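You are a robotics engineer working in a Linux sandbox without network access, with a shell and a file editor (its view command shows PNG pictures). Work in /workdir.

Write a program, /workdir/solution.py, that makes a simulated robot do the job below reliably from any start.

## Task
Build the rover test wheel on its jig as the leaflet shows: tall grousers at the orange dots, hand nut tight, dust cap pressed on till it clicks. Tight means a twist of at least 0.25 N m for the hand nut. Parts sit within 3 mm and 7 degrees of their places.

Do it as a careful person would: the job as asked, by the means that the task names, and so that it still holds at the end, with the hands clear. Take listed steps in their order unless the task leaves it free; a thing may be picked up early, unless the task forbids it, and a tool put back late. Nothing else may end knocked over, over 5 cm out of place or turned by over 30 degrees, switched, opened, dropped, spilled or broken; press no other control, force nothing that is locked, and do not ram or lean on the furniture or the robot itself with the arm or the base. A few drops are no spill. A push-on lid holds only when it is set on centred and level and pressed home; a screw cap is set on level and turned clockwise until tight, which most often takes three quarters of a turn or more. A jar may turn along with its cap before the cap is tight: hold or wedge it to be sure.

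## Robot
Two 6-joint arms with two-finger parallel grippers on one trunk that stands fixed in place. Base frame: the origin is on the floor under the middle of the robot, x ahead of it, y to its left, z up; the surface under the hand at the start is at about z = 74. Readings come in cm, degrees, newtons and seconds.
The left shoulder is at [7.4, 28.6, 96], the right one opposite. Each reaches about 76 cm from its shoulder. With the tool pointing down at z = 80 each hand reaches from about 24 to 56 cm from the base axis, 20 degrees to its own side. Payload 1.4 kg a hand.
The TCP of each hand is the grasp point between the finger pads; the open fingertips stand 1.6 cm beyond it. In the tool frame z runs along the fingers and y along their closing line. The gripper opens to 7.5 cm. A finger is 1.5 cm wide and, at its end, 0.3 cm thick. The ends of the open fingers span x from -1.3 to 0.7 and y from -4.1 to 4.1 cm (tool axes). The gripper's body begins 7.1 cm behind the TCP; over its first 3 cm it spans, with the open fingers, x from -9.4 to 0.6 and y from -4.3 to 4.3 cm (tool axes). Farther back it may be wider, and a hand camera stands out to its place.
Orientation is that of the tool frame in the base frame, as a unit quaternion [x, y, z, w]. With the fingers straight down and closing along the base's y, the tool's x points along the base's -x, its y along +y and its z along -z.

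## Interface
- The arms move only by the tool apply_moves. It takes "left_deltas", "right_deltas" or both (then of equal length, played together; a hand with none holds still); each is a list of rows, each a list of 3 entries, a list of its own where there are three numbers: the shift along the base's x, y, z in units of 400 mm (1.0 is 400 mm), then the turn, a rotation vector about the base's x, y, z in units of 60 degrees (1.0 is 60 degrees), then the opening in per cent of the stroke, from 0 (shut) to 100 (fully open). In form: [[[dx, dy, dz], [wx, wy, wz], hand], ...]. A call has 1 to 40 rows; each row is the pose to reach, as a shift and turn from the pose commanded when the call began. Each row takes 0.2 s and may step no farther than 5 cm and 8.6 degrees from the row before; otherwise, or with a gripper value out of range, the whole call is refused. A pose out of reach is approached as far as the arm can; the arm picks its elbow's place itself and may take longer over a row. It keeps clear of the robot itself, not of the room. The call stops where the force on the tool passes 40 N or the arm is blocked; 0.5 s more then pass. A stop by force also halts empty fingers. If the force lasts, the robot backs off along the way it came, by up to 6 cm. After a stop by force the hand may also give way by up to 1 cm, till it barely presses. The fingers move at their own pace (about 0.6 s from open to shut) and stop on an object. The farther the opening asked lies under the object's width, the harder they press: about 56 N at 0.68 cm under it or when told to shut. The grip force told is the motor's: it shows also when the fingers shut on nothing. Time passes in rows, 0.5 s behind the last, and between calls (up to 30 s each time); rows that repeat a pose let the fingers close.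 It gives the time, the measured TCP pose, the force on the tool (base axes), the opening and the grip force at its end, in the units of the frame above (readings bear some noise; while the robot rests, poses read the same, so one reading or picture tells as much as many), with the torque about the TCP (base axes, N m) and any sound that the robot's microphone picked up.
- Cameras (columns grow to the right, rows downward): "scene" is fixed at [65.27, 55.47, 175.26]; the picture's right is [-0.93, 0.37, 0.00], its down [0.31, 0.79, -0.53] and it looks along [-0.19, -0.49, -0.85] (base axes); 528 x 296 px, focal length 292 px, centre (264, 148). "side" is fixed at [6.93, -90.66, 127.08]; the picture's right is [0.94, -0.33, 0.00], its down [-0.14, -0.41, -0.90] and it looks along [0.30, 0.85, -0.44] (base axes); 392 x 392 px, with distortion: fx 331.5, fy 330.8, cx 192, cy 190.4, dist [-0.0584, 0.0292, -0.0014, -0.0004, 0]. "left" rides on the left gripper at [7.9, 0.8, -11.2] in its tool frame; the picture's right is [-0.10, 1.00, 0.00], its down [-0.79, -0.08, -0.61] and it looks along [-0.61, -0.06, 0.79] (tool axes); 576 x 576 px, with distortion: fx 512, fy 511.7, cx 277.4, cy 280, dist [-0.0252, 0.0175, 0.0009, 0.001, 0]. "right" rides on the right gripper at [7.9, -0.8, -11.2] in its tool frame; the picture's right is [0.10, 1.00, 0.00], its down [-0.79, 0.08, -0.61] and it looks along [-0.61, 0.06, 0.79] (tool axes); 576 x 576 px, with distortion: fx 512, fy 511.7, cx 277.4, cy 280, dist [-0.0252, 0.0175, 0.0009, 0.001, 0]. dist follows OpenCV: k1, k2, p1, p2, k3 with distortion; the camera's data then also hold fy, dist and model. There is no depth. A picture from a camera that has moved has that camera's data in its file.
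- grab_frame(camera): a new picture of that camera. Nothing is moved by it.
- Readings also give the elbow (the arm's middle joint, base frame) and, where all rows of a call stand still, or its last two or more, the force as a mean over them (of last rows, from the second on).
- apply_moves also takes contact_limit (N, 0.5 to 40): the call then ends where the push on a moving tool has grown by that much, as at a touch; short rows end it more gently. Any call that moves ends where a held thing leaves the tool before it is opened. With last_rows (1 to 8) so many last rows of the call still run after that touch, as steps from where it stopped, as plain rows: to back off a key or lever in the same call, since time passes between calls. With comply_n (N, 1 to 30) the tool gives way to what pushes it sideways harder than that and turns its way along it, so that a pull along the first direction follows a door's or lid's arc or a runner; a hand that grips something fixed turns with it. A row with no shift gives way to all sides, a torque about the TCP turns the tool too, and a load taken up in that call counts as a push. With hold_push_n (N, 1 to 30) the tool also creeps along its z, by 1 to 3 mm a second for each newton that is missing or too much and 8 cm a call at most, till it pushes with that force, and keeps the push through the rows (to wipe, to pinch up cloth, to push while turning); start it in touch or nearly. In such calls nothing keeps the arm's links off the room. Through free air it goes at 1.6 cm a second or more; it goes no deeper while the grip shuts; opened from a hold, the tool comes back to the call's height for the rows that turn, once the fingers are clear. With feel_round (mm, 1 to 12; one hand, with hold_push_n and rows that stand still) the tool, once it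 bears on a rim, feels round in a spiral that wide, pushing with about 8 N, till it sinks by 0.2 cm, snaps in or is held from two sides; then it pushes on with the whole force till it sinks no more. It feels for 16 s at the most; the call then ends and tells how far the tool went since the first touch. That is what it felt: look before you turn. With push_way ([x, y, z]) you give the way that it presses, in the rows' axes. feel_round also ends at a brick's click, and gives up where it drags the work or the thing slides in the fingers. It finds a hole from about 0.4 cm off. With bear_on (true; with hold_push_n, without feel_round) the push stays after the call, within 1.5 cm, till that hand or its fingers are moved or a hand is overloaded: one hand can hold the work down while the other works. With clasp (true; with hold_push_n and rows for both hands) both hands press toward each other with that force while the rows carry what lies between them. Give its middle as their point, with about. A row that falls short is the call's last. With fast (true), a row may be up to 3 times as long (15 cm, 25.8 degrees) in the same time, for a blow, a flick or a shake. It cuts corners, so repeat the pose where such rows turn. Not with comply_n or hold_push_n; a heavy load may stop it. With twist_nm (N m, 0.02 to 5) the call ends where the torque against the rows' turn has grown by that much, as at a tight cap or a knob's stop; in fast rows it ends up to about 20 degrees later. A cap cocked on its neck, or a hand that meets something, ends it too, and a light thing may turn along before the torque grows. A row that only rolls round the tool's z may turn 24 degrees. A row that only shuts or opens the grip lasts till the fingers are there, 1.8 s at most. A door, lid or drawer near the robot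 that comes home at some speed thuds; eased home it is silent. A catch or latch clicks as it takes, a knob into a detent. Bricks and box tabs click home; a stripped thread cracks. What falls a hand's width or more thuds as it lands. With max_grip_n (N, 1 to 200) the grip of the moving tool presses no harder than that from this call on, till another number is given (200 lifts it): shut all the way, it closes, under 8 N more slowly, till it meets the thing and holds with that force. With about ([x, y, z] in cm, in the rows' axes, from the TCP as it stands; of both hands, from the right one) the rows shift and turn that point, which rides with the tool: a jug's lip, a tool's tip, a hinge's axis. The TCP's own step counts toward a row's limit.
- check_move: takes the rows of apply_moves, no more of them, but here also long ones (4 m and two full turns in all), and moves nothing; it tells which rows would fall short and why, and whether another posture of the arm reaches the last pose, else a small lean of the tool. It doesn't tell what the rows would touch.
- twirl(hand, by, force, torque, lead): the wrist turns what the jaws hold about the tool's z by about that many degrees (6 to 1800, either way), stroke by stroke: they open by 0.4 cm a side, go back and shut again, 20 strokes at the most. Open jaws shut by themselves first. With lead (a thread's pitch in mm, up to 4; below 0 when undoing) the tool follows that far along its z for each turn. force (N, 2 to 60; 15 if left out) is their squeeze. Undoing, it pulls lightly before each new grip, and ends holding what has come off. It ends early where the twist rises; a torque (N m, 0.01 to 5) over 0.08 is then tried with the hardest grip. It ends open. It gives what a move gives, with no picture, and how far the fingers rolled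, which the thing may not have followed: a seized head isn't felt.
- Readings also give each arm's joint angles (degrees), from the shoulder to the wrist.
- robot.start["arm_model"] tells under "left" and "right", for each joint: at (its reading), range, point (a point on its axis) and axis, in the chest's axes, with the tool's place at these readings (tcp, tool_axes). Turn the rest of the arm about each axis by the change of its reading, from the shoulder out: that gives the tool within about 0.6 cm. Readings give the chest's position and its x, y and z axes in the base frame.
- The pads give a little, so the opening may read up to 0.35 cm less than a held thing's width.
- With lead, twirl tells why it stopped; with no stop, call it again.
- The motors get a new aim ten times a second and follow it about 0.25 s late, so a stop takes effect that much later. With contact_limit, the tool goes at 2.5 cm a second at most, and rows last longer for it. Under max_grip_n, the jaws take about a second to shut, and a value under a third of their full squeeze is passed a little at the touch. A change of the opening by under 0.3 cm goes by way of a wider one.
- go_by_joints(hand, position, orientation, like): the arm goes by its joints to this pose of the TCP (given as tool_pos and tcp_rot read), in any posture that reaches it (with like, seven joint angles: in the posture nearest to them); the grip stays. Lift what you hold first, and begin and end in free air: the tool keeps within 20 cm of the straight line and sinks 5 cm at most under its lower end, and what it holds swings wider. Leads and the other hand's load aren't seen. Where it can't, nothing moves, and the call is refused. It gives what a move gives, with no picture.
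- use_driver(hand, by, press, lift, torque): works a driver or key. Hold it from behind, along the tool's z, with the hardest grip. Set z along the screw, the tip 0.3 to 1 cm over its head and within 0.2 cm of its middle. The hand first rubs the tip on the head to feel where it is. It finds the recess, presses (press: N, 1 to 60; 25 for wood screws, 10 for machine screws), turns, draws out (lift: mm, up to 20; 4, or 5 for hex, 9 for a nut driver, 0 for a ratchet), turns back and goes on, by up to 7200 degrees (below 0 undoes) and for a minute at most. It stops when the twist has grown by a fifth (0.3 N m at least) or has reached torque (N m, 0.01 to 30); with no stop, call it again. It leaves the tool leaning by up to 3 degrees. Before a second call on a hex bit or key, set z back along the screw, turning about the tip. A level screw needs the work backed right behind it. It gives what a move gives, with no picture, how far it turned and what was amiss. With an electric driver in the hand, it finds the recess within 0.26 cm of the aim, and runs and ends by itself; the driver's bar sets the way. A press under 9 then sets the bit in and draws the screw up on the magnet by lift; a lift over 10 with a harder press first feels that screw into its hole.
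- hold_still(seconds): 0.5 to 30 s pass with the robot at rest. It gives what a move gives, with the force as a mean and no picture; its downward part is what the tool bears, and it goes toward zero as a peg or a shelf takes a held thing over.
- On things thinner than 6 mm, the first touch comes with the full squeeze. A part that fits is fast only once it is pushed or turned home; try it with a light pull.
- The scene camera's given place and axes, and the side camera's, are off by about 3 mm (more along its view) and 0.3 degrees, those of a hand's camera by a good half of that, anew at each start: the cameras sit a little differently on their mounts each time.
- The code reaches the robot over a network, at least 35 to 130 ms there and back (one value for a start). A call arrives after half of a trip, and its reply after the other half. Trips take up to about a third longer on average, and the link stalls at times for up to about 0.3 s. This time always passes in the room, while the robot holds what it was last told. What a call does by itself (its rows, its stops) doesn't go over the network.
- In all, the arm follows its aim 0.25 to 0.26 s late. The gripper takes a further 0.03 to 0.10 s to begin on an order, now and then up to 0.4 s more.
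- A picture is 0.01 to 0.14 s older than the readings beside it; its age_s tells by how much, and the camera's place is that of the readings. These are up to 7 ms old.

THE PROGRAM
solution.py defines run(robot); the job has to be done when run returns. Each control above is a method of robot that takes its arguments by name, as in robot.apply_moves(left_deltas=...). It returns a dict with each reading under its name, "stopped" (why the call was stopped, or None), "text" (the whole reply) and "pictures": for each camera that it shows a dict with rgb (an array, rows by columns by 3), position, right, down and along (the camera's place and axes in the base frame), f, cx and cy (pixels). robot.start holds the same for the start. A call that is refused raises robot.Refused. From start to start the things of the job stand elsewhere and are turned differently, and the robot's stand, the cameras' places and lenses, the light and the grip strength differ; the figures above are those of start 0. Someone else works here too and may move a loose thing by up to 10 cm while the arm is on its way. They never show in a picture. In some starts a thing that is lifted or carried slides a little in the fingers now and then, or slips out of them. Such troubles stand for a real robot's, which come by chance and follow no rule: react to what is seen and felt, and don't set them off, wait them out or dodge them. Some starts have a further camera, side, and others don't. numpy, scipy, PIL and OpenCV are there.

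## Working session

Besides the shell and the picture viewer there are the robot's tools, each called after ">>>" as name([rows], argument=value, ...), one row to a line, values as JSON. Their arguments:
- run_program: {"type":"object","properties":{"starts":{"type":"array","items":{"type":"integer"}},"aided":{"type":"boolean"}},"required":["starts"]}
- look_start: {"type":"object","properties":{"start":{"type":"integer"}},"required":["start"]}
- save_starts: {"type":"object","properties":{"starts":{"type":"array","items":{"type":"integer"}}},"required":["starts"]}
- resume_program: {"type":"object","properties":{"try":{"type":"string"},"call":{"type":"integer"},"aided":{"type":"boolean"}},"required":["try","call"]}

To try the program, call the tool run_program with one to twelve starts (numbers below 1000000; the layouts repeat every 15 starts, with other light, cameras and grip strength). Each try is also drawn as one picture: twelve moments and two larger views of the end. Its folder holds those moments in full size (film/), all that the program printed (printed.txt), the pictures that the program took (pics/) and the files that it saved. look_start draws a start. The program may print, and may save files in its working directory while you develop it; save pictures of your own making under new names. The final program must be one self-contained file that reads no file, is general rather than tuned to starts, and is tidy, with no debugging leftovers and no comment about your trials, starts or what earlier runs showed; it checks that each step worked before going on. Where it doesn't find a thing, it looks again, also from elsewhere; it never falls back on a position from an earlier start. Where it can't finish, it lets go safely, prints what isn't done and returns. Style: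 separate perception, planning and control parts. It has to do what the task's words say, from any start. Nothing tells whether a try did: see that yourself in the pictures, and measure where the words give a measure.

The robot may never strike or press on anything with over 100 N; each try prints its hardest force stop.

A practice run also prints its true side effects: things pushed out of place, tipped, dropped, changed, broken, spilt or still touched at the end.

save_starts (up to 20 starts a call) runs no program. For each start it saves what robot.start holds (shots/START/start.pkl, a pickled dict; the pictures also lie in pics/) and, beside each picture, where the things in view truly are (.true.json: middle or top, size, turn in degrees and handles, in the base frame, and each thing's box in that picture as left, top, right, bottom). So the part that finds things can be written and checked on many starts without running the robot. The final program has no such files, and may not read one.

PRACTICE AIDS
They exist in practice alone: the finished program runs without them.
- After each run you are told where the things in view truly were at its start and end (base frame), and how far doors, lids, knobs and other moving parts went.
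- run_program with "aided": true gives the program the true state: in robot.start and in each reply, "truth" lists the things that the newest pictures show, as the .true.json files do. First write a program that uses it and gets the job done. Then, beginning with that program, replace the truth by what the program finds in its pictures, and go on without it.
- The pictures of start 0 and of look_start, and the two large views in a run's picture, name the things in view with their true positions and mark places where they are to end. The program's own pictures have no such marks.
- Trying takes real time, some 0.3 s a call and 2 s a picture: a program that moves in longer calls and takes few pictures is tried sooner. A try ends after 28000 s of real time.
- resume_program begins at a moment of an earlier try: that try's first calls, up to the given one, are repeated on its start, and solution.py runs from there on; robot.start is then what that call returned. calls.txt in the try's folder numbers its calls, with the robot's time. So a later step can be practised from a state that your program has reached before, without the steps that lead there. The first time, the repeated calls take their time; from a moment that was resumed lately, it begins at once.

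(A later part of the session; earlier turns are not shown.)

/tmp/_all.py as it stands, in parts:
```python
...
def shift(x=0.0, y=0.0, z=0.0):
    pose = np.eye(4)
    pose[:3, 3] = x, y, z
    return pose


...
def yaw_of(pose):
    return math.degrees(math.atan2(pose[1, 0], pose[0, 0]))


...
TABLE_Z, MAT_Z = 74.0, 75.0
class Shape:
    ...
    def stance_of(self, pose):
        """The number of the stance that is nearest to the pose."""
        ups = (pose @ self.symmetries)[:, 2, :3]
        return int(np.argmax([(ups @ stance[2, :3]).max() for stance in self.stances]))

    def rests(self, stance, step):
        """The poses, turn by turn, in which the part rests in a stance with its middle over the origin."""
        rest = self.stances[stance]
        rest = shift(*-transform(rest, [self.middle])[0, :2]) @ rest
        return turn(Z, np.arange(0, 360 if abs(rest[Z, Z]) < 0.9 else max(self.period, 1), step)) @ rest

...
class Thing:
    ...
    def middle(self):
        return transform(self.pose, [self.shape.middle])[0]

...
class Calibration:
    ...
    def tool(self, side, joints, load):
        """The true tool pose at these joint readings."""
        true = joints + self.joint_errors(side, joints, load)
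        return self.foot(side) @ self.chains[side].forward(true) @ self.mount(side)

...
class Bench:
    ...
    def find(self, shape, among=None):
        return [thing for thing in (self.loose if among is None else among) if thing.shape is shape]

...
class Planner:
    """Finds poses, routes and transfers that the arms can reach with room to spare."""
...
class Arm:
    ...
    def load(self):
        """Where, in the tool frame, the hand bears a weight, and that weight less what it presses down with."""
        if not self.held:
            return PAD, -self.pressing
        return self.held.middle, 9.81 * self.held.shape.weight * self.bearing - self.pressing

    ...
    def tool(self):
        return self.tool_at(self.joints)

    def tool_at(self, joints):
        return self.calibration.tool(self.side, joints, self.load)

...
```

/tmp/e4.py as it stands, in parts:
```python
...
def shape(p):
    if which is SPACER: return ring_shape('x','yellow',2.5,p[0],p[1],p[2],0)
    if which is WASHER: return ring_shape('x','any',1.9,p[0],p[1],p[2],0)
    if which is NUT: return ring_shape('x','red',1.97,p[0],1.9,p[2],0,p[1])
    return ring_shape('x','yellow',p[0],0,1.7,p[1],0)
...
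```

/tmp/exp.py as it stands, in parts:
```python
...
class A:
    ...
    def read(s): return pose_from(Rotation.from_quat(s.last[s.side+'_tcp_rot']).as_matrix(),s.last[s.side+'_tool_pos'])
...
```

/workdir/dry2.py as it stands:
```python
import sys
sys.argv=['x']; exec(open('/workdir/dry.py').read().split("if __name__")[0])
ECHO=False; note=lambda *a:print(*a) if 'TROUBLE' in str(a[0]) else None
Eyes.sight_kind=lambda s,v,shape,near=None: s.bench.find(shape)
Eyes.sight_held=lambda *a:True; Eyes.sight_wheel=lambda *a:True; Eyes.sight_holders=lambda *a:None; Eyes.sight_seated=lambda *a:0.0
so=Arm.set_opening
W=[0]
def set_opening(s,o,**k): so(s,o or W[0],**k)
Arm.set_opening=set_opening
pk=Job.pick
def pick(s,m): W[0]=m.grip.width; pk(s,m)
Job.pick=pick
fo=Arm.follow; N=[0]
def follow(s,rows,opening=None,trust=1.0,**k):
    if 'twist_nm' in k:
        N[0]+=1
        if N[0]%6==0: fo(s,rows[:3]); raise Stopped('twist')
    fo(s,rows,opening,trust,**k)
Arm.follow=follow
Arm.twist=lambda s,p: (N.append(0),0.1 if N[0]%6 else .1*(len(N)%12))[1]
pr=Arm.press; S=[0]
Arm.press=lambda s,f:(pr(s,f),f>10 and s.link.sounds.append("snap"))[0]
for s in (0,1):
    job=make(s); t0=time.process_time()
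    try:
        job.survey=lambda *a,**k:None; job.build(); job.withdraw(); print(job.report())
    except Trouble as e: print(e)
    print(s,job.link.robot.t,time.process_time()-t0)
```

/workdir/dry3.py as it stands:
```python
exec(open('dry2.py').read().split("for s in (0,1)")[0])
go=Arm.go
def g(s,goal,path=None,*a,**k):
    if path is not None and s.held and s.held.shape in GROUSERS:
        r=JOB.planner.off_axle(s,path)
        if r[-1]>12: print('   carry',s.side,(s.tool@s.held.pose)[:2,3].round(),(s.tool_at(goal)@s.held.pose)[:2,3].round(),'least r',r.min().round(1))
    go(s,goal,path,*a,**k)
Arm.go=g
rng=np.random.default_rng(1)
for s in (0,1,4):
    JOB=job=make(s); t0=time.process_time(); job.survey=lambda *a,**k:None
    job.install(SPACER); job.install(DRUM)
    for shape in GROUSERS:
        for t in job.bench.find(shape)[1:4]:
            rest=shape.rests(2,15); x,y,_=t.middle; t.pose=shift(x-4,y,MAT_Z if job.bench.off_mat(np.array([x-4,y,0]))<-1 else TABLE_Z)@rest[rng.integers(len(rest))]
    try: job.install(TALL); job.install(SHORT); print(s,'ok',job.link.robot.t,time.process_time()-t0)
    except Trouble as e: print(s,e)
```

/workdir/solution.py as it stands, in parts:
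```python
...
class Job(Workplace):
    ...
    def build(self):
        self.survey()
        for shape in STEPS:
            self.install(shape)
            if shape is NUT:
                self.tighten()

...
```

```bash
cd /workdir && python - <<'E'
s=open('dry3.py').read()
s=s.replace("print('   carry',s.side,","print('   carry',s.side,s.held.shape.stance_of(s.tool@s.held.pose),s.held.shape.stance_of(s.tool_at(goal)@s.held.pose),")
s=s.replace("rng=np.random.default_rng(1)","""nt=Planner.next_transfer
def n2(p,seats):
    m=nt(p,seats)
    while m is None:
        t=p.bench.find(seats[0].shape)[0]; print('NO GRIP',t.middle.round(1),yaw_of(t.pose)); t.pose=shift(37,17*np.sign(t.middle[1]),MAT_Z)@t.shape.rests(0,15)[3]; m=nt(p,seats)
    return m
Planner.next_transfer=n2
rng=np.random.default_rng(1)""")
open('dry3.py','w').write(s)
E
timeout 570 python dry3.py 2>&1 | cut -c1-120 | tail -n 50
```

```text
   carry right 2 0 [33. 17.] [ 35. -27.] least r 16.2
   carry left 2 0 [28. 27.] [41. 33.] least r 32.1
   carry left 0 0 [42. 33.] [27. -1.] least r 15.3
NO GRIP [19.  22.8 74.5] 180.0
   carry right 2 2 [ 28. -19.] [ 36. -15.] least r 17.1
   carry left 2 0 [ 25. -23.] [29. -2.] least r 17.5
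   carry right 2 2 [ 20. -27.] [29. -1.] least r 16.8
   carry right 2 0 [ 36. -15.] [ 35. -17.] least r 16.9
   carry right 2 0 [29. -1.] [27. -1.] least r 12.6
0 ok 540.6 47.950528309999996
   carry right 2 0 [35. 25.] [37.  7.] least r 17.5
   carry left 2 0 [40. 26.] [37.  9.] least r 17.5
   carry left 2 0 [40. 32.] [37.  9.] least r 16.7
   carry left 2 0 [34. -9.] [39.  8.] least r 17.5
   carry right 2 0 [ 36. -12.] [ 47. -19.] least r 27.3
   carry left 2 0 [ 28. -22.] [37.  7.] least r 17.5
1 ok 489.6 23.766887505000007
   carry left 2 2 [22. 13.] [41. 31.] least r 25.3
   carry left 2 0 [41. 31.] [41. 32.] least r 33.2
NO GRIP [29.2 20.9 75.5] -75.00000000000003
NO GRIP [24.5 22.5 74.5] 90.0
   carry left 2 0 [ 22. -11.] [39. 32.] least r 18.3
   carry right 2 2 [ 35. -24.] [ 40. -27.] least r 25.2
   carry right 2 0 [ 41. -27.] [ 41. -28.] least r 26.2
   carry right 2 2 [ 25. -21.] [ 40. -27.] least r 25.8
   carry right 2 0 [ 41. -27.] [ 41. -28.] least r 26.6
4 ok 470.8000000000002 56.430703953999995
```

```bash
cd /workdir && python -c "import dev; dev.build('m_lying.py')" && python -m py_compile solution.py
```

```text
(no output)
```

>>> run_program(starts=[110,111,113,114,116,118,119,121,136,143], aided=true)

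```text
start 110: the program ran to its end; ended at 610 s after 269 calls; force stops 0; side effects: none; picture: runs/029_start110/film.png
truly, at the start (base frame, cm): hub spacer middle [29.7, 35.5, 75.8], turned -125.0 degrees; wheel drum middle [50.1, 39.4, 78.0], turned 10.0 degrees; tall grouser middle [34.1, 1.4, 77.8], turned -105.0 degrees; short grouser middle [33.9, -6.7, 77.8], turned 44.0 degrees; tall grouser middle [33.4, 14.7, 77.8], turned -125.0 degrees; short grouser middle [38.1, -16.6, 77.8], turned 113.0 degrees; tall grouser middle [25.4, 21.5, 75.5], turned 151.0 degrees; short grouser middle [32.3, -20.3, 77.8], turned 171.0 degrees; tall grouser middle [38.8, 20.7, 77.8], turned 155.0 degrees; short grouser middle [32.1, -25.8, 77.8], turned -139.0 degrees; tall grouser middle [30.6, 26.5, 77.8], turned -168.0 degrees; short grouser middle [32.3, -38.5, 77.8], turned -34.0 degrees; wheel cover middle [49.9, -38.1, 75.8], turned -54.0 degrees; thick washer middle [58.0, -20.3, 76.3], turned -90.0 degrees; hand nut middle [48.8, -17.6, 75.9], turned 24.0 degrees; dust cap middle [40.9, 16.3, 75.8], turned 15.0 degrees
truly, at the end (base frame, cm): hub spacer middle [29.7, 35.5, 75.8], turned -125.0 degrees; wheel drum middle [50.1, 39.4, 78.0], turned 10.0 degrees; tall grouser middle [34.1, 1.4, 77.8], turned -105.0 degrees; short grouser middle [33.2, -4.8, 77.8], turned -39.0 degrees; tall grouser middle [33.4, 14.7, 77.8], turned -125.0 degrees; short grouser middle [38.1, -16.6, 77.8], turned 113.0 degrees; tall grouser middle [25.4, 21.5, 75.5], turned 151.0 degrees; short grouser middle [32.3, -20.3, 77.8], turned 171.0 degrees; tall grouser middle [38.8, 20.7, 77.8], turned 155.0 degrees; short grouser middle [32.1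, -25.8, 77.8], turned -139.0 degrees; tall grouser middle [50.3, 19.8, 77.8], turned -39.0 degrees; short grouser middle [32.3, -38.5, 77.8], turned -34.0 degrees; wheel cover middle [49.9, -38.1, 75.8], turned -54.0 degrees; thick washer middle [58.0, -20.3, 76.3], turned -90.0 degrees; hand nut middle [48.8, -17.6, 75.9], turned 24.0 degrees; dust cap middle [40.9, 16.3, 75.8], turned 15.0 degrees

start 111: the program ran to its end; ended at 655 s after 274 calls; force stops 1, the hardest at 40 N; side effects: none; picture: runs/029_start111/film.png
truly, at the start (base frame, cm): hub spacer middle [30.1, 40.7, 75.8], turned 11.0 degrees; wheel drum middle [47.0, 37.7, 78.0], turned -90.0 degrees; tall grouser middle [27.8, 11.7, 77.8], turned -1.0 degrees; short grouser middle [31.0, -4.4, 77.8], turned 8.0 degrees; tall grouser middle [35.4, 22.1, 77.8], turned 31.0 degrees; short grouser middle [29.2, -10.8, 77.8], turned -12.0 degrees; tall grouser middle [24.6, 24.2, 77.8], turned -113.0 degrees; short grouser middle [38.3, -17.8, 77.8], turned 114.0 degrees; tall grouser middle [34.8, 33.1, 77.8], turned -140.0 degrees; short grouser middle [34.6, -23.7, 77.8], turned -115.0 degrees; tall grouser middle [29.2, 35.2, 77.8], turned 180.0 degrees; short grouser middle [29.8, -26.6, 77.8], turned -134.0 degrees; wheel cover middle [45.2, -40.2, 75.8], turned -37.0 degrees; thick washer middle [53.0, -15.3, 76.3], turned -90.0 degrees; hand nut middle [46.4, -19.5, 75.9], turned 143.0 degrees; dust cap middle [41.1, 18.0, 75.8], turned 179.0 degrees
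truly, at the end (base frame, cm): hub spacer middle [30.1, 40.7, 75.8], turned 11.0 degrees; wheel drum middle [47.0, 37.7, 78.0], turned -90.0 degrees; tall grouser middle [27.8, 11.7, 77.8], turned -1.0 degrees; short grouser middle [31.0, -4.4, 77.8], turned 8.0 degrees; tall grouser middle [35.4, 22.1, 77.8], turned 30.0 degrees; short grouser middle [29.2, -10.8, 77.8], turned -12.0 degrees; tall grouser middle [24.6, 24.2, 77.8], turned -113.0 degrees; short grouser middle [28.4, -37.4, 77.8], turned 20.0 degrees; tall grouser middle [34.8, 33.1, 77.8], turned -140.0 degrees; short grouser middle [34.6, -23.7, 77.8], turned -115.0 degrees; tall grouser middle [29.2, 35.2, 77.8], turned 180.0 degrees; short grouser middle [29.8, -26.6, 77.8], turned -134.0 degrees; wheel cover middle [45.2, -40.2, 75.8], turned -37.0 degrees; thick washer middle [53.0, -15.3, 76.3], turned -90.0 degrees; hand nut middle [46.4, -19.5, 75.9], turned 143.0 degrees; dust cap middle [41.1, 18.0, 75.8], turned 179.0 degrees

start 113: the program ran to its end; ended at 593 s after 233 calls; force stops 1, the hardest at 40 N; side effects: none; picture: runs/029_start113/film.png
truly, at the start (base frame, cm): hub spacer middle [40.3, 12.5, 75.8], turned 145.0 degrees; wheel drum middle [43.0, 34.8, 78.0], turned 175.0 degrees; tall grouser middle [20.9, 3.8, 74.5], turned 93.0 degrees; short grouser middle [29.7, -7.3, 77.8], turned 152.0 degrees; tall grouser middle [25.7, 11.6, 77.8], turned -18.0 degrees; short grouser middle [30.9, -15.2, 77.8], turned 149.0 degrees; tall grouser middle [35.1, 21.7, 77.8], turned -89.0 degrees; short grouser middle [22.6, -24.2, 76.8], turned -167.0 degrees; tall grouser middle [22.7, 26.7, 76.8], turned 70.0 degrees; short grouser middle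 [29.7, -28.3, 77.8], turned -180.0 degrees; tall grouser middle [24.9, 35.0, 77.8], turned 85.0 degrees; short grouser middle [22.3, -30.5, 76.8], turned 89.0 degrees; wheel cover middle [39.5, -42.6, 75.8], turned -15.0 degrees; thick washer middle [53.0, -20.3, 76.3], turned -90.0 degrees; hand nut middle [38.2, -22.1, 75.9], turned 138.0 degrees; dust cap middle [42.8, 20.6, 75.8], turned -38.0 degrees
truly, at the end (base frame, cm): hub spacer middle [40.3, 12.5, 75.8], turned 145.0 degrees; wheel drum middle [43.0, 34.8, 78.0], turned 175.0 degrees; tall grouser middle [45.5, -26.9, 77.8], turned -180.0 degrees; short grouser middle [33.6, -1.3, 76.0], turned 9.0 degrees; tall grouser middle [25.7, 11.6, 77.8], turned -18.0 degrees; short grouser middle [30.9, -15.2, 77.8], turned 149.0 degrees; tall grouser middle [35.1, 21.7, 77.8], turned -89.0 degrees; short grouser middle [22.6, -24.2, 76.8], turned -167.0 degrees; tall grouser middle [22.7, 26.7, 76.8], turned 70.0 degrees; short grouser middle [29.7, -28.3, 77.8], turned -180.0 degrees; tall grouser middle [24.9, 35.0, 77.8], turned 85.0 degrees; short grouser middle [22.3, -30.5, 76.8], turned 89.0 degrees; wheel cover middle [39.5, -42.6, 75.8], turned -15.0 degrees; thick washer middle [53.0, -20.3, 76.3], turned -90.0 degrees; hand nut middle [38.2, -22.1, 75.9], turned 138.0 degrees; dust cap middle [42.8, 20.6, 75.8], turned -38.0 degrees

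start 114: the program ran to its end; ended at 648 s after 266 calls; force stops 0; side effects: none; picture: runs/029_start114/film.png
truly, at the start (base frame, cm): hub spacer middle [57.1, 26.5, 75.8], turned 109.0 degrees; wheel drum middle [51.8, 46.3, 78.0], turned -19.0 degrees; tall grouser middle [36.5, 12.3, 77.8], turned 96.0 degrees; short grouser middle [29.4, -3.5, 77.8], turned -7.0 degrees; tall grouser middle [40.8, 20.2, 77.8], turned -168.0 degrees; short grouser middle [40.8, -8.7, 77.8], turned -82.0 degrees; tall grouser middle [39.9, 24.1, 77.8], turned 128.0 degrees; short grouser middle [30.8, -10.7, 77.8], turned 81.0 degrees; tall grouser middle [32.7, 32.0, 77.8], turned 162.0 degrees; short grouser middle [25.3, -17.2, 74.5], turned -72.0 degrees; tall grouser middle [37.6, 37.7, 77.8], turned 18.0 degrees; short grouser middle [39.7, -16.8, 77.8], turned 127.0 degrees; wheel cover middle [54.2, -30.8, 75.8], turned -91.0 degrees; thick washer middle [58.0, -10.3, 76.3], turned -90.0 degrees; hand nut middle [51.5, -13.1, 75.9], turned -171.0 degrees; dust cap middle [46.3, 28.4, 75.8], turned -85.0 degrees
truly, at the end (base frame, cm): hub spacer middle [57.1, 26.5, 75.8], turned 109.0 degrees; wheel drum middle [51.8, 46.3, 78.0], turned -19.0 degrees; tall grouser middle [44.6, -6.4, 77.8], turned -160.0 degrees; short grouser middle [29.4, -3.5, 77.8], turned -7.0 degrees; tall grouser middle [40.8, 20.2, 77.8], turned -168.0 degrees; short grouser middle [36.1, 10.8, 75.5], turned 140.0 degrees; tall grouser middle [39.9, 24.1, 77.8], turned 128.0 degrees; short grouser middle [30.8, -10.7, 77.8], turned 81.0 degrees; tall grouser middle [32.7, 32.0, 77.8], turned 162.0 degrees; short grouser middle [33.9, 4.4, 77.8],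 turned -32.0 degrees; tall grouser middle [37.6, 37.7, 77.8], turned 18.0 degrees; short grouser middle [39.7, -16.8, 77.8], turned 127.0 degrees; wheel cover middle [54.2, -30.8, 75.8], turned -91.0 degrees; thick washer middle [58.0, -10.3, 76.3], turned -90.0 degrees; hand nut middle [51.5, -13.1, 75.9], turned -171.0 degrees; dust cap middle [46.3, 28.4, 75.8], turned -85.0 degrees

start 116: the program ran to its end; ended at 656 s after 282 calls; force stops 0; side effects: none; picture: runs/029_start116/film.png
truly, at the start (base frame, cm): hub spacer middle [61.9, 19.0, 75.8], turned -169.0 degrees; wheel drum middle [57.0, 37.7, 78.0], turned -90.0 degrees; tall grouser middle [48.0, 17.3, 77.8], turned -129.0 degrees; short grouser middle [39.9, 0.9, 77.8], turned -142.0 degrees; tall grouser middle [34.6, 19.2, 77.8], turned -30.0 degrees; short grouser middle [37.1, -11.7, 77.8], turned 73.0 degrees; tall grouser middle [40.8, 26.6, 77.8], turned -30.0 degrees; short grouser middle [36.6, -16.9, 77.8], turned 16.0 degrees; tall grouser middle [36.5, 29.4, 77.8], turned -117.0 degrees; short grouser middle [32.6, -23.1, 76.8], turned -164.0 degrees; tall grouser middle [42.2, 45.9, 77.8], turned 90.0 degrees; short grouser middle [32.0, -27.6, 76.8], turned -78.0 degrees; wheel cover middle [56.7, -40.7, 75.8], turned -147.0 degrees; thick washer middle [63.0, -15.3, 76.3], turned -90.0 degrees; hand nut middle [54.5, -15.3, 75.9], turned 90.0 degrees; dust cap middle [51.5, 21.2, 75.8], turned 90.0 degrees
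truly, at the end (base frame, cm): hub spacer middle [61.9, 19.0, 75.8], turned -169.0 degrees; wheel drum middle [57.0, 37.7, 78.0], turned -90.0 degrees; tall grouser middle [48.0, 17.3, 77.8], turned -129.0 degrees; short grouser middle [38.8, 44.3, 77.8], turned -159.0 degrees; tall grouser middle [34.6, 19.2, 77.8], turned -30.0 degrees; short grouser middle [37.1, -11.7, 77.8], turned 73.0 degrees; tall grouser middle [40.8, 26.6, 77.8], turned -30.0 degrees; short grouser middle [36.6, -16.9, 77.8], turned 16.0 degrees; tall grouser middle [36.5, 29.4, 77.8], turned -117.0 degrees; short grouser middle [32.6, -23.1, 76.8], turned -164.0 degrees; tall grouser middle [39.3, -38.9, 77.8], turned 180.0 degrees; short grouser middle [32.0, -27.6, 76.8], turned -78.0 degrees; wheel cover middle [56.7, -40.7, 75.8], turned -147.0 degrees; thick washer middle [63.0, -15.3, 76.3], turned -90.0 degrees; hand nut middle [54.5, -15.3, 75.9], turned 90.0 degrees; dust cap middle [51.5, 21.2, 75.8], turned 90.0 degrees

start 118: the program ran to its end; ended at 587 s after 236 calls; force stops 1, the hardest at 40 N; side effects: none; picture: runs/029_start118/film.png
truly, at the start (base frame, cm): hub spacer middle [56.7, 12.3, 75.8], turned -92.0 degrees; wheel drum middle [52.0, 32.7, 78.0], turned -90.0 degrees; tall grouser middle [40.5, 11.6, 77.8], turned 54.0 degrees; short grouser middle [30.1, -8.7, 77.8], turned -47.0 degrees; tall grouser middle [33.8, 15.1, 77.8], turned 55.0 degrees; short grouser middle [44.8, -17.4, 77.8], turned -14.0 degrees; tall grouser middle [45.2, 20.6, 77.8], turned 174.0 degrees; short grouser middle [41.6, -21.2, 77.8], turned -51.0 degrees; tall grouser middle [38.6, 23.8, 77.8], turned 27.0 degrees; short grouser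 middle [25.3, -32.3, 75.0], turned -145.0 degrees; tall grouser middle [30.4, 28.9, 77.8], turned 150.0 degrees; short grouser middle [32.5, -32.7, 77.8], turned -5.0 degrees; wheel cover middle [48.2, -36.6, 75.8], turned -78.0 degrees; thick washer middle [58.0, -20.3, 76.3], turned -90.0 degrees; hand nut middle [49.5, -20.3, 75.9], turned 90.0 degrees; dust cap middle [48.4, 15.2, 75.8], turned 102.0 degrees
truly, at the end (base frame, cm): hub spacer middle [56.7, 12.3, 75.8], turned -92.0 degrees; wheel drum middle [52.0, 32.7, 78.0], turned -90.0 degrees; tall grouser middle [40.5, 11.6, 77.8], turned 54.0 degrees; short grouser middle [30.1, -8.7, 77.8], turned -47.0 degrees; tall grouser middle [33.8, 15.1, 77.8], turned 55.0 degrees; short grouser middle [44.8, -17.4, 77.8], turned -14.0 degrees; tall grouser middle [34.2, 39.6, 77.8], turned -139.0 degrees; short grouser middle [41.6, -21.2, 77.8], turned -51.0 degrees; tall grouser middle [38.6, 23.8, 77.8], turned 27.0 degrees; short grouser middle [25.3, -32.3, 75.0], turned -145.0 degrees; tall grouser middle [30.4, 28.9, 77.8], turned 150.0 degrees; short grouser middle [32.5, -32.7, 77.8], turned -5.0 degrees; wheel cover middle [48.2, -36.6, 75.8], turned -78.0 degrees; thick washer middle [58.0, -20.3, 76.3], turned -90.0 degrees; hand nut middle [49.5, -20.3, 75.9], turned 90.0 degrees; dust cap middle [48.4, 15.2, 75.8], turned 102.0 degrees

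start 119: the program ran to its end; ended at 658 s after 251 calls; force stops 0; side effects: none; picture: runs/029_start119/film.png
truly, at the start (base frame, cm): hub spacer middle [51.5, 32.1, 75.8], turned 85.0 degrees; wheel drum middle [47.0, 47.7, 78.0], turned -90.0 degrees; tall grouser middle [27.5, 22.1, 77.8], turned -9.0 degrees; short grouser middle [29.1, 8.0, 77.8], turned -147.0 degrees; tall grouser middle [33.5, 31.3, 77.8], turned -74.0 degrees; short grouser middle [39.5, -1.4, 77.8], turned 14.0 degrees; tall grouser middle [29.2, 34.2, 77.8], turned 180.0 degrees; short grouser middle [36.9, -6.0, 77.8], turned 23.0 degrees; tall grouser middle [27.0, 38.5, 77.8], turned -70.0 degrees; short grouser middle [27.4, -10.1, 77.8], turned -100.0 degrees; tall grouser middle [26.2, 46.6, 77.8], turned -90.0 degrees; short grouser middle [34.5, -20.6, 77.8], turned -31.0 degrees; wheel cover middle [47.0, -21.3, 75.8], turned -90.0 degrees; thick washer middle [53.0, -5.3, 76.3], turned -90.0 degrees; hand nut middle [47.2, -5.3, 75.9], turned 92.0 degrees; dust cap middle [41.5, 31.2, 75.8], turned 90.0 degrees
truly, at the end (base frame, cm): hub spacer middle [51.5, 32.1, 75.8], turned 85.0 degrees; wheel drum middle [47.0, 47.7, 78.0], turned -90.0 degrees; tall grouser middle [27.5, 13.6, 77.8], turned 120.0 degrees; short grouser middle [36.6, 2.5, 75.5], turned 78.0 degrees; tall grouser middle [33.6, 31.3, 77.8], turned -74.0 degrees; short grouser middle [39.5, -1.4, 77.8], turned 14.0 degrees; tall grouser middle [29.2, 34.2, 77.8], turned 180.0 degrees; short grouser middle [36.9, -6.0, 77.8], turned 23.0 degrees; tall grouser middle [27.0, 38.5, 77.8], turned -70.0 degrees; short grouser middle [27.4, -10.1, 77.8], turned -100.0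 degrees; tall grouser middle [26.2, 46.6, 77.8], turned -90.0 degrees; short grouser middle [34.5, -20.6, 77.8], turned -32.0 degrees; wheel cover middle [47.0, -21.3, 75.8], turned -90.0 degrees; thick washer middle [53.0, -5.3, 76.3], turned -90.0 degrees; hand nut middle [47.2, -5.3, 75.9], turned 92.0 degrees; dust cap middle [41.5, 31.2, 75.8], turned 90.0 degrees

start 121: the program ran to its end; ended at 575 s after 257 calls; force stops 0; side effects: none; picture: runs/029_start121/film.png
truly, at the start (base frame, cm): hub spacer middle [65.1, 22.5, 75.8], turned 98.0 degrees; wheel drum middle [49.8, 50.8, 78.0], turned 166.0 degrees; tall grouser middle [32.8, 19.5, 76.8], turned -86.0 degrees; short grouser middle [36.4, -2.9, 77.8], turned -18.0 degrees; tall grouser middle [39.2, 23.7, 77.8], turned 180.0 degrees; short grouser middle [37.6, -8.0, 77.8], turned 101.0 degrees; tall grouser middle [45.1, 25.7, 77.8], turned -75.0 degrees; short grouser middle [39.6, -12.8, 77.8], turned -180.0 degrees; tall grouser middle [43.8, 32.9, 77.8], turned -116.0 degrees; short grouser middle [31.0, -21.5, 74.5], turned -70.0 degrees; tall grouser middle [34.7, 45.5, 77.8], turned -90.0 degrees; short grouser middle [40.6, -27.6, 77.8], turned 23.0 degrees; wheel cover middle [53.3, -33.7, 75.8], turned 99.0 degrees; thick washer middle [63.0, -10.3, 76.3], turned -90.0 degrees; hand nut middle [56.1, -14.8, 75.9], turned 18.0 degrees; dust cap middle [51.0, 22.7, 75.8], turned 172.0 degrees
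truly, at the end (base frame, cm): hub spacer middle [65.1, 22.5, 75.8], turned 98.0 degrees; wheel drum middle [49.8, 50.8, 78.0], turned 166.0 degrees; tall grouser middle [32.8, 19.5, 76.8], turned -86.0 degrees; short grouser middle [36.4, -2.9, 77.8], turned -18.0 degrees; tall grouser middle [39.2, 23.7, 77.8], turned -180.0 degrees; short grouser middle [37.6, -8.0, 77.8], turned 101.0 degrees; tall grouser middle [45.1, 25.7, 77.8], turned -75.0 degrees; short grouser middle [39.7, -12.8, 77.8], turned -180.0 degrees; tall grouser middle [43.8, 32.9, 77.8], turned -116.0 degrees; short grouser middle [38.9, -33.7, 77.8], turned 0.0 degrees; tall grouser middle [34.7, 45.5, 77.8], turned -90.0 degrees; short grouser middle [40.6, -27.6, 77.8], turned 23.0 degrees; wheel cover middle [53.3, -33.7, 75.8], turned 99.0 degrees; thick washer middle [63.0, -10.3, 76.3], turned -90.0 degrees; hand nut middle [56.1, -14.8, 75.9], turned 18.0 degrees; dust cap middle [51.0, 22.7, 75.8], turned 172.0 degrees

start 136: the program ran to its end; ended at 589 s after 249 calls; force stops 0; side effects: none; picture: runs/029_start136/film.png
truly, at the start (base frame, cm): hub spacer middle [65.1, 22.5, 75.8], turned 98.0 degrees; wheel drum middle [49.8, 50.8, 78.0], turned 166.0 degrees; tall grouser middle [32.8, 19.5, 76.8], turned -86.0 degrees; short grouser middle [36.4, -2.8, 77.8], turned -18.0 degrees; tall grouser middle [39.2, 23.7, 77.8], turned -180.0 degrees; short grouser middle [37.6, -7.9, 77.8], turned 101.0 degrees; tall grouser middle [45.1, 25.8, 77.8], turned -75.0 degrees; short grouser middle [39.7, -12.8, 77.8], turned -180.0 degrees; tall grouser middle [43.8, 33.0, 77.8], turned -116.0 degrees; short grouser middle [31.0, -21.5, 74.5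], turned -70.0 degrees; tall grouser middle [34.7, 45.5, 77.8], turned -90.0 degrees; short grouser middle [40.6, -27.6, 77.8], turned 23.0 degrees; wheel cover middle [53.3, -33.7, 75.8], turned 99.0 degrees; thick washer middle [63.0, -10.3, 76.3], turned -90.0 degrees; hand nut middle [56.1, -14.8, 75.9], turned 18.0 degrees; dust cap middle [51.0, 22.7, 75.8], turned 172.0 degrees
truly, at the end (base frame, cm): hub spacer middle [65.1, 22.5, 75.8], turned 98.0 degrees; wheel drum middle [49.8, 50.8, 78.0], turned 166.0 degrees; tall grouser middle [32.8, 19.5, 76.8], turned -86.0 degrees; short grouser middle [36.4, -2.8, 77.8], turned -18.0 degrees; tall grouser middle [39.2, 23.7, 77.8], turned -180.0 degrees; short grouser middle [37.6, -7.9, 77.8], turned 101.0 degrees; tall grouser middle [45.1, 25.8, 77.8], turned -75.0 degrees; short grouser middle [39.7, -12.8, 77.8], turned -180.0 degrees; tall grouser middle [43.8, 33.0, 77.8], turned -116.0 degrees; short grouser middle [48.0, -18.7, 75.5], turned -99.0 degrees; tall grouser middle [34.7, 45.5, 77.8], turned -90.0 degrees; short grouser middle [40.6, -27.6, 77.8], turned 23.0 degrees; wheel cover middle [53.3, -33.7, 75.8], turned 99.0 degrees; thick washer middle [63.0, -10.3, 76.3], turned -90.0 degrees; hand nut middle [56.1, -14.8, 75.9], turned 18.0 degrees; dust cap middle [51.0, 22.7, 75.8], turned 172.0 degrees

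start 143: the program ran to its end; ended at 645 s after 254 calls; force stops 1, the hardest at 40 N; side effects: none; picture: runs/029_start143/film.png
truly, at the start (base frame, cm): hub spacer middle [40.3, 12.5, 75.8], turned 145.0 degrees; wheel drum middle [43.0, 34.8, 78.0], turned 175.0 degrees; tall grouser middle [20.9, 3.8, 74.5], turned 93.0 degrees; short grouser middle [29.7, -7.3, 77.8], turned 152.0 degrees; tall grouser middle [25.7, 11.6, 77.8], turned -18.0 degrees; short grouser middle [30.9, -15.2, 77.8], turned 149.0 degrees; tall grouser middle [35.1, 21.7, 77.8], turned -89.0 degrees; short grouser middle [22.6, -24.2, 76.8], turned -167.0 degrees; tall grouser middle [22.7, 26.7, 76.8], turned 70.0 degrees; short grouser middle [29.7, -28.3, 77.8], turned -180.0 degrees; tall grouser middle [24.9, 35.0, 77.8], turned 85.0 degrees; short grouser middle [22.3, -30.5, 76.8], turned 89.0 degrees; wheel cover middle [39.5, -42.6, 75.8], turned -15.0 degrees; thick washer middle [53.0, -20.3, 76.3], turned -90.0 degrees; hand nut middle [38.2, -22.1, 75.9], turned 138.0 degrees; dust cap middle [42.8, 20.6, 75.8], turned -38.0 degrees
truly, at the end (base frame, cm): hub spacer middle [40.3, 12.5, 75.8], turned 145.0 degrees; wheel drum middle [43.0, 34.8, 78.0], turned 175.0 degrees; tall grouser middle [46.7, -27.2, 77.8], turned 0.0 degrees; short grouser middle [39.7, -13.9, 77.8], turned -160.0 degrees; tall grouser middle [25.7, 11.6, 77.8], turned -18.0 degrees; short grouser middle [30.9, -15.2, 77.8], turned 150.0 degrees; tall grouser middle [35.1, 21.7, 77.8], turned -89.0 degrees; short grouser middle [22.6, -24.2, 76.8], turned -167.0 degrees; tall grouser middle [22.7, 26.7, 76.8], turned 70.0 degrees; short grouser middle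 [29.7, -28.3, 77.8], turned -180.0 degrees; tall grouser middle [24.9, 35.0, 77.8], turned 85.0 degrees; short grouser middle [22.3, -30.5, 76.8], turned 89.0 degrees; wheel cover middle [39.5, -42.6, 75.8], turned -15.0 degrees; thick washer middle [53.0, -20.3, 76.3], turned -90.0 degrees; hand nut middle [38.2, -22.1, 75.9], turned 138.0 degrees; dust cap middle [42.8, 20.6, 75.8], turned -38.0 degrees
```

```bash
cd /workdir && cat > lyres.py <<'E'
import glob,re,sys,numpy as np,pickle
from scipy.spatial.transform import Rotation as R
out={'old':[],'new':[]}
for f in sorted(glob.glob(f'runs/{sys.argv[1]}_*/notes.txt')):
    run=f.split('/')[1]; st,log=pickle.load(open(f'runs/{run}/log.pkl','rb')); cur=[]
    for l in open(f):
        if ' pick ' in l: cur=[]
        cur.append(l)
        if 'STOP' in l: print(run,l[:130].strip(), '| prev', [c[c.index(']')+1:][:25].strip() for c in cur[-3:-1]])
        if 'RESULT' in l:
            v,sh,_,ok=l.split('RESULT')[1].split(); b=[float(c.split('grouser')[1].split()[0]) for c in cur if 'BITE' in c]
            ms=[c for c in cur if ' miss ' in c]; tr=[c.split('TROUBLE')[1].strip()[-34:] for c in cur if 'TROUBLE' in c]
            if not ms: print('  no pick',run,tr); continue
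            k=int(ms[0][1:].split()[0]); side=cur[0].split('pick')[1].split()[0]; M=R.from_quat(log[k-1][2][side+'_tcp_rot']).as_matrix()
            out[v].append((b,ok=='True',tr,run,sh,round(np.degrees(np.arcsin(M[2,0]))),round(log[k-2][2][side+'_ft_force'][2]),k))
for v,rows in out.items():
    B=np.array([r[0][0] for r in rows if r[0]]); print(v,len(rows),'bite',np.percentile(B,[0,10,25,50,75,100]).round(2),'force',np.percentile([r[6] for r in rows],[10,50,90,100]))
    for r in rows:
        if not r[1] or r[0][0]<-0.08: print('  ',r)
E
python lyres.py 029 | cut -c1-210
```

```text
029_start111 [252 t596 cpu159] STOP stopped in row 2 (right hand): the force on the tool passed its limit at 40 N (the readings are from after | prev ['pick right short grouser', 'miss [ 0.23  0.   -0.03']
029_start113 [160 t432 cpu104] STOP stopped in row 28 (right hand): the force on the tool passed its limit at 40 N (the readings are from after | prev ['pick right short grouser']
  no pick 029_start113 ['anded pose is now the measured one']
029_start113 [173 t464 cpu113] STOP stopped in row 1 (left hand): the held thing left the tool; the commanded pose is now the measured one [] | prev ['held 0.57 47.00 [ 0.05', 'BITE new lying short gro']
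029_start118 [101 t286 cpu104] STOP stopped in row 1 (right hand): the force on the tool passed its limit at 40 N (the readings are from after | prev ['pick right tall grouser']
029_start143 [98 t270 cpu90] STOP stopped in row 1 (right hand): the force on the tool passed its limit at 40 N (the readings are from after th | prev ['pick right tall grouser']
  no pick 029_start143 ['anded pose is now the measured one']
old 28 bite [-0.2  -0.12 -0.1  -0.06 -0.02  0.1 ] force [ 2.7  4.   7.9 11. ]
   ([], False, ['e fingers missed the short grouser'], '029_start110', 'short', -44, 6, 249)
   ([-0.16, -0.28], True, [], '029_start111', 'short', 32, 7, 97)
   ([], False, ['ser has slipped out of the fingers'], '029_start111', 'short', 30, 4, 184)
   ([], False, ['anded pose is now the measured one'], '029_start111', 'short', -38, 4, 251)
   ([-0.11, -0.11], True, [], '029_start113', 'tall', -42, 6, 224)
   ([], False, ['e fingers missed the short grouser'], '029_start116', 'short', -45, 3, 177)
   ([], False, ['ser has slipped out of the fingers'], '029_start118', 'tall', -48, 3, 183)
   ([-0.2, -0.12], True, [], '029_start119', 'tall', -46, 3, 96)
   ([], False, ['e fingers missed the short grouser'], '029_start119', 'short', -42, 4, 179)
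   ([], False, ['e fingers missed the short grouser'], '029_start119', 'short', -46, 4, 245)
   ([-0.1, -0.07], True, [], '029_start121', 'short', -18, 5, 69)
   ([-0.1, -0.08], True, [], '029_start121', 'short', -33, 7, 138)
   ([], False, ['e fingers missed the short grouser'], '029_start136', 'short', -41, 1, 69)
   ([-0.1, -0.14], True, [], '029_start143', 'short', -48, 3, 135)
   ([-0.11, -0.12], True, [], '029_start143', 'short', -47, 4, 217)
new 55 bite [-0.17 -0.12 -0.06  0.01  0.04  0.35] force [ 2.   4.   7.6 15. ]
   ([-0.13, -0.54], True, [], '029_start111', 'short', 32, 6, 71)
   ([-0.14, -0.27], True, [], '029_start111', 'short', 32, 3, 153)
   ([-0.09, -0.04], True, [], '029_start111', 'short', -34, 10, 197)
   ([-0.16, -0.21], True, [], '029_start113', 'tall', 21, 8, 57)
   ([0.14], False, ['anded pose is now the measured one'], '029_start113', 'short', -47, 5, 170)
   ([-0.13, -0.26], True, [], '029_start114', 'short', 30, 5, 97)
   ([-0.16, -0.09], True, [], '029_start116', 'short', -42, 4, 189)
   ([-0.17, -0.33], True, [], '029_start121', 'short', 30, 5, 84)
   ([], False, ['e fingers missed the short grouser'], '029_start136', 'short', -30, 0, 244)
```

```bash
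cd /workdir && python - <<'E'
import pickle,numpy as np
from scipy.spatial.transform import Rotation as R
np.set_printoptions(precision=1,suppress=True,linewidth=200)
for run,k in (('029_start111',252),('029_start113',160),('029_start118',101),('029_start143',98)):
    st,log=pickle.load(open(f'runs/{run}/log.pkl','rb')); print(run)
    for i in range(k-3,k+1):
        n,kw,r=log[i]
        if n!='apply_moves': continue
        rows=kw.get('right_deltas') or kw.get('left_deltas'); M=R.from_quat(r['right_tcp_rot']).as_matrix()
        print('  ',i+1,len(rows),'open',round(rows[-1][2]*.075,1),'dz',round(rows[-1][0][2]*40,2),'pos',np.array(r['right_tool_pos']),'lean',round(np.degrees(np.arcsin(M[2,0]))),'roll',round(np.degrees(np.arcsin(M[2,1]))),'F',np.array(r['right_ft_force']),'w',r['right_grip_width'],'STOP' if r['stopped'] else '')
    L=[l for l in open(f'runs/{run}/notes.txt') if l.startswith('[') and k-5<=int(l[1:].split()[0])<=k+3 and ('pick' in l or 'miss' in l or 'RESULT' in l or 'BITE' in l)]
    print(*[l[:140].rstrip() for l in L],sep='\n')
E
```

```text
029_start111
   250 22 open 3.6 dz -7.57 pos [27.5  0.9 76.4] lean -38 roll -12 F [-0.5 -0.9  4.1] w 3.56 
   251 1 open 0.0 dz 0.0 pos [27.6  0.9 76.4] lean -38 roll -12 F [-0.9 -2.6  4.3] w 1.95 
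   252 3 open 0.0 dz 5.04 pos [28.   1.2 76.9] lean -39 roll -13 F [-0.1 -1.2  0.9] w 0.26 STOP
   253 1 open 3.6 dz 0.0 pos [28.   1.2 76.9] lean -39 roll -13 F [-0.5 -1.3  0. ] w 3.56 
[248 t583 cpu158] pick right short grouser [28.39  3.53 75.5 ] change [ 0.1   0.04 -0.25 -0.22  0.09  0.06] cost 1.13 stage
[251 t595 cpu159]  miss [ 0.23  0.   -0.03] width 1.95 2.10
029_start113
   159 1 open 3.6 dz 0.0 pos [24.  -6.1 87.2] lean -33 roll -15 F [-0.5  0.1  0.3] w 3.57 
   160 29 open 3.6 dz -9.71 pos [27.2 -3.1 78.1] lean -43 roll -14 F [ 0.9 -0.3  0.3] w 3.57 STOP
   161 1 open 3.6 dz 0.0 pos [27.2 -3.1 78.1] lean -43 roll -14 F [ 0.5 -0.1  0.9] w 3.57 
[158 t423 cpu103] pick right short grouser [29.37 -2.34 75.42] change [-0.21 -0.12 -0.13 -0.31 -0.12  0.2 ] cost 1.48 stage
[162 t434 cpu104] RESULT old short grouser False
029_start118
   99 1 open 4.5 dz 0.0 pos [ 28.4 -44.2  82.7] lean -35 roll -8 F [-0.2  0.5 -0.1] w 4.47 
   100 16 open 4.5 dz -6.66 pos [ 31.7 -43.3  76.6] lean -35 roll -8 F [-4.   0.4 10.6] w 4.47 
   101 1 open 0.0 dz 0.0 pos [ 31.6 -43.3  76.5] lean -36 roll -7 F [0.9 1.4 0.3] w 3.17 STOP
   102 3 open 0.0 dz 4.31 pos [ 31.7 -43.1  80.6] lean -36 roll -7 F [ 0.2  0.9 -2.5] w 2.86 
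[98 t277 cpu104] pick right tall grouser [ 33.09 -43.23  75.53] change [-0.09  0.04  0.1  -0.39 -0.37 -0.19] cost 1.59 stage
[101 t286 cpu104]  miss [ 0.08 -0.14  0.18] width 3.17 3.00
[103 t288 cpu104] BITE old lying tall grouser 0.06 2.86 0.19
029_start143
   96 17 open 4.5 dz -6.68 pos [ 36.7 -13.5  78. ] lean -41 roll 14 F [-2.2 -1.7  5.8] w 4.46 
   97 1 open 3.5 dz 0.0 pos [ 36.8 -13.5  78. ] lean -42 roll 14 F [-1.6 -0.7  3.1] w 3.46 
   98 1 open 3.5 dz -0.3 pos [ 36.9 -13.5  78. ] lean -42 roll 14 F [0.  0.6 0.1] w 3.46 STOP
   99 1 open 4.5 dz 0.0 pos [ 36.9 -13.3  78.1] lean -42 roll 15 F [0.2 0.1 0.4] w 4.46 
[94 t262 cpu90] pick right tall grouser [ 39.13 -13.68  75.49] change [-0.13 -0.01  0.25  0.31 -0.7   0.06] cost 1.20 stage
[100 t272 cpu90] RESULT new tall grouser False
```

```bash
cd /workdir && cat >> lyres.py <<'E'
print('-----')
T=[]
for b,ok,tr,run,sh,lean,F,k in out['new']:
    st,log=pickle.load(open(f'runs/{run}/log.pkl','rb')); side='right' if 'right_deltas' in log[k-1][1] else 'left'
    z=[log[i][2][side+'_tool_pos'][2] for i in range(k-4,k)]; f=[log[i][2][side+'_ft_force'][2] for i in range(k-4,k)]
    T.append((b[0] if b else -.5,*np.diff(z),f[0],f[2],lean))
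T=np.array(T); np.set_printoptions(precision=2,suppress=True,linewidth=200)
T=T[np.argsort(T[:,2])]; print('bite dz(narrow,press,shut) F0 F1 lean'); print(T[:9]); print(np.percentile(T,[10,50,90],axis=0))
for lo,hi in ((-60,-25),(-25,15),(15,50)):
    m=(T[:,6]>=lo)&(T[:,6]<hi); print(lo,hi,m.sum(),np.median(T[m],0))
E
python lyres.py 029 | sed -n '/-----/,$p'; grep -h "BITE new lying" runs/029_*/notes.txt | wc -l;  grep -B1 -A3 "BITE new lying.* -0.[2-5]" runs/029_start1{11,21}/notes.txt | grep -v "holders\|surprise\|snap" | cut -d: -f2- | cut -c1-150 | head -16
```

```text
-----
bite dz(narrow,press,shut) F0 F1 lean
[[  0.11  -0.14  -0.3    0.02   0.3    1.7  -40.  ]
 [  0.35   0.01  -0.29   0.02   1.5    3.5  -40.  ]
 [ -0.5    0.01  -0.22   0.16   4.4    0.3  -30.  ]
 [ -0.01   0.    -0.18   0.04   2.7    3.7  -48.  ]
 [  0.01  -0.01  -0.17  -0.02   2.4    5.4  -42.  ]
 [  0.01   0.    -0.15   0.02   3.3    2.6  -47.  ]
 [  0.03  -0.04  -0.09  -0.05   5.3    4.2  -37.  ]
 [  0.01  -0.06  -0.09   0.     2.1    5.4  -49.  ]
 [ -0.01   0.    -0.08   0.     5.4    4.4  -43.  ]]
[[ -0.13  -0.14  -0.13  -0.05   2.22   2.24 -48.  ]
 [  0.01  -0.11  -0.02  -0.01   3.7    4.2  -39.  ]
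 [  0.08  -0.    -0.01   0.03   8.34   7.18  28.8 ]]
-60 -25 42 [  0.01  -0.1   -0.03   0.     3.4    4.05 -42.5 ]
-25 15 4 [ -0.01  -0.12  -0.01  -0.02   9.55  10.45 -17.  ]
15 50 9 [-0.13 -0.12 -0.01 -0.02  4.3   4.4  30.  ]
107
runs/029_start111/notes.txt-[75 t218 cpu83]   held 0.96 108.00 [ 0.04 -0.48 -0.08 -0.73  0.16  2.48]
[75 t218 cpu83] BITE new lying short grouser -0.54 1.98 0.62
runs/029_start111/notes.txt-[76 t221 cpu83]  set down [ 0.02  0.09 -0.4   0.09 -0.05 -0.05]
runs/029_start111/notes.txt-[79 t224 cpu83] RESULT new short grouser True
--
runs/029_start111/notes.txt-[129 t328 cpu101]   held 0.92 98.00 [ 0.04 -0.19 -0.02  1.8  -0.18  0.84]
[129 t328 cpu101] BITE new lying short grouser -0.29 1.98 0.62
runs/029_start111/notes.txt-[130 t331 cpu101]  set down [ 0.03  0.16 -0.24 -0.05 -0.04  0.1 ]
runs/029_start111/notes.txt-[133 t334 cpu101] RESULT new short grouser True
--
runs/029_start111/notes.txt-[157 t385 cpu111]   held 0.91 104.00 [ 0.03 -0.18 -0.03 -0.29  0.19  2.1 ]
[157 t385 cpu111] BITE new lying short grouser -0.27 1.98 0.62
runs/029_start111/notes.txt-[158 t388 cpu111]  set down [ 0.15  0.16 -0.29 -0.27  0.06  0.17]
runs/029_start111/notes.txt-[161 t392 cpu111] RESULT new short grouser True
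--
runs/029_start121/notes.txt-[88 t239 cpu85]   held 0.83 91.00 [ 0.03 -0.13  0.    1.28  0.12  0.26]
```

```bash
cd /workdir && ls src && wc -l src/*.py && grep -n "OLD\|globals" src/*.py
```

```text
a_geometry.py
b_robot.py
c_parts.py
d_vision.py
e_bench.py
f_planning.py
g_control.py
h_task.py
   160 src/a_geometry.py
   122 src/b_robot.py
   264 src/c_parts.py
   368 src/d_vision.py
   554 src/e_bench.py
   576 src/f_planning.py
   208 src/g_control.py
   637 src/h_task.py
  2889 total
src/c_parts.py:177:JIG, HOLDERS, DRUM, COVER = jig_shape(), holders_shape(), drum_shape(), cover_shape()
src/e_bench.py:161:        self.holders = Thing(HOLDERS, jig_pose, seat=np.eye(4))
src/e_bench.py:299:        fit = Fit(view, HOLDERS, pose, spread, self.bench.things + list(held), (16, 11, 7, 5, 3, 2, 2))
src/h_task.py:331:        if grip.press and not globals().get("OLD"):
```

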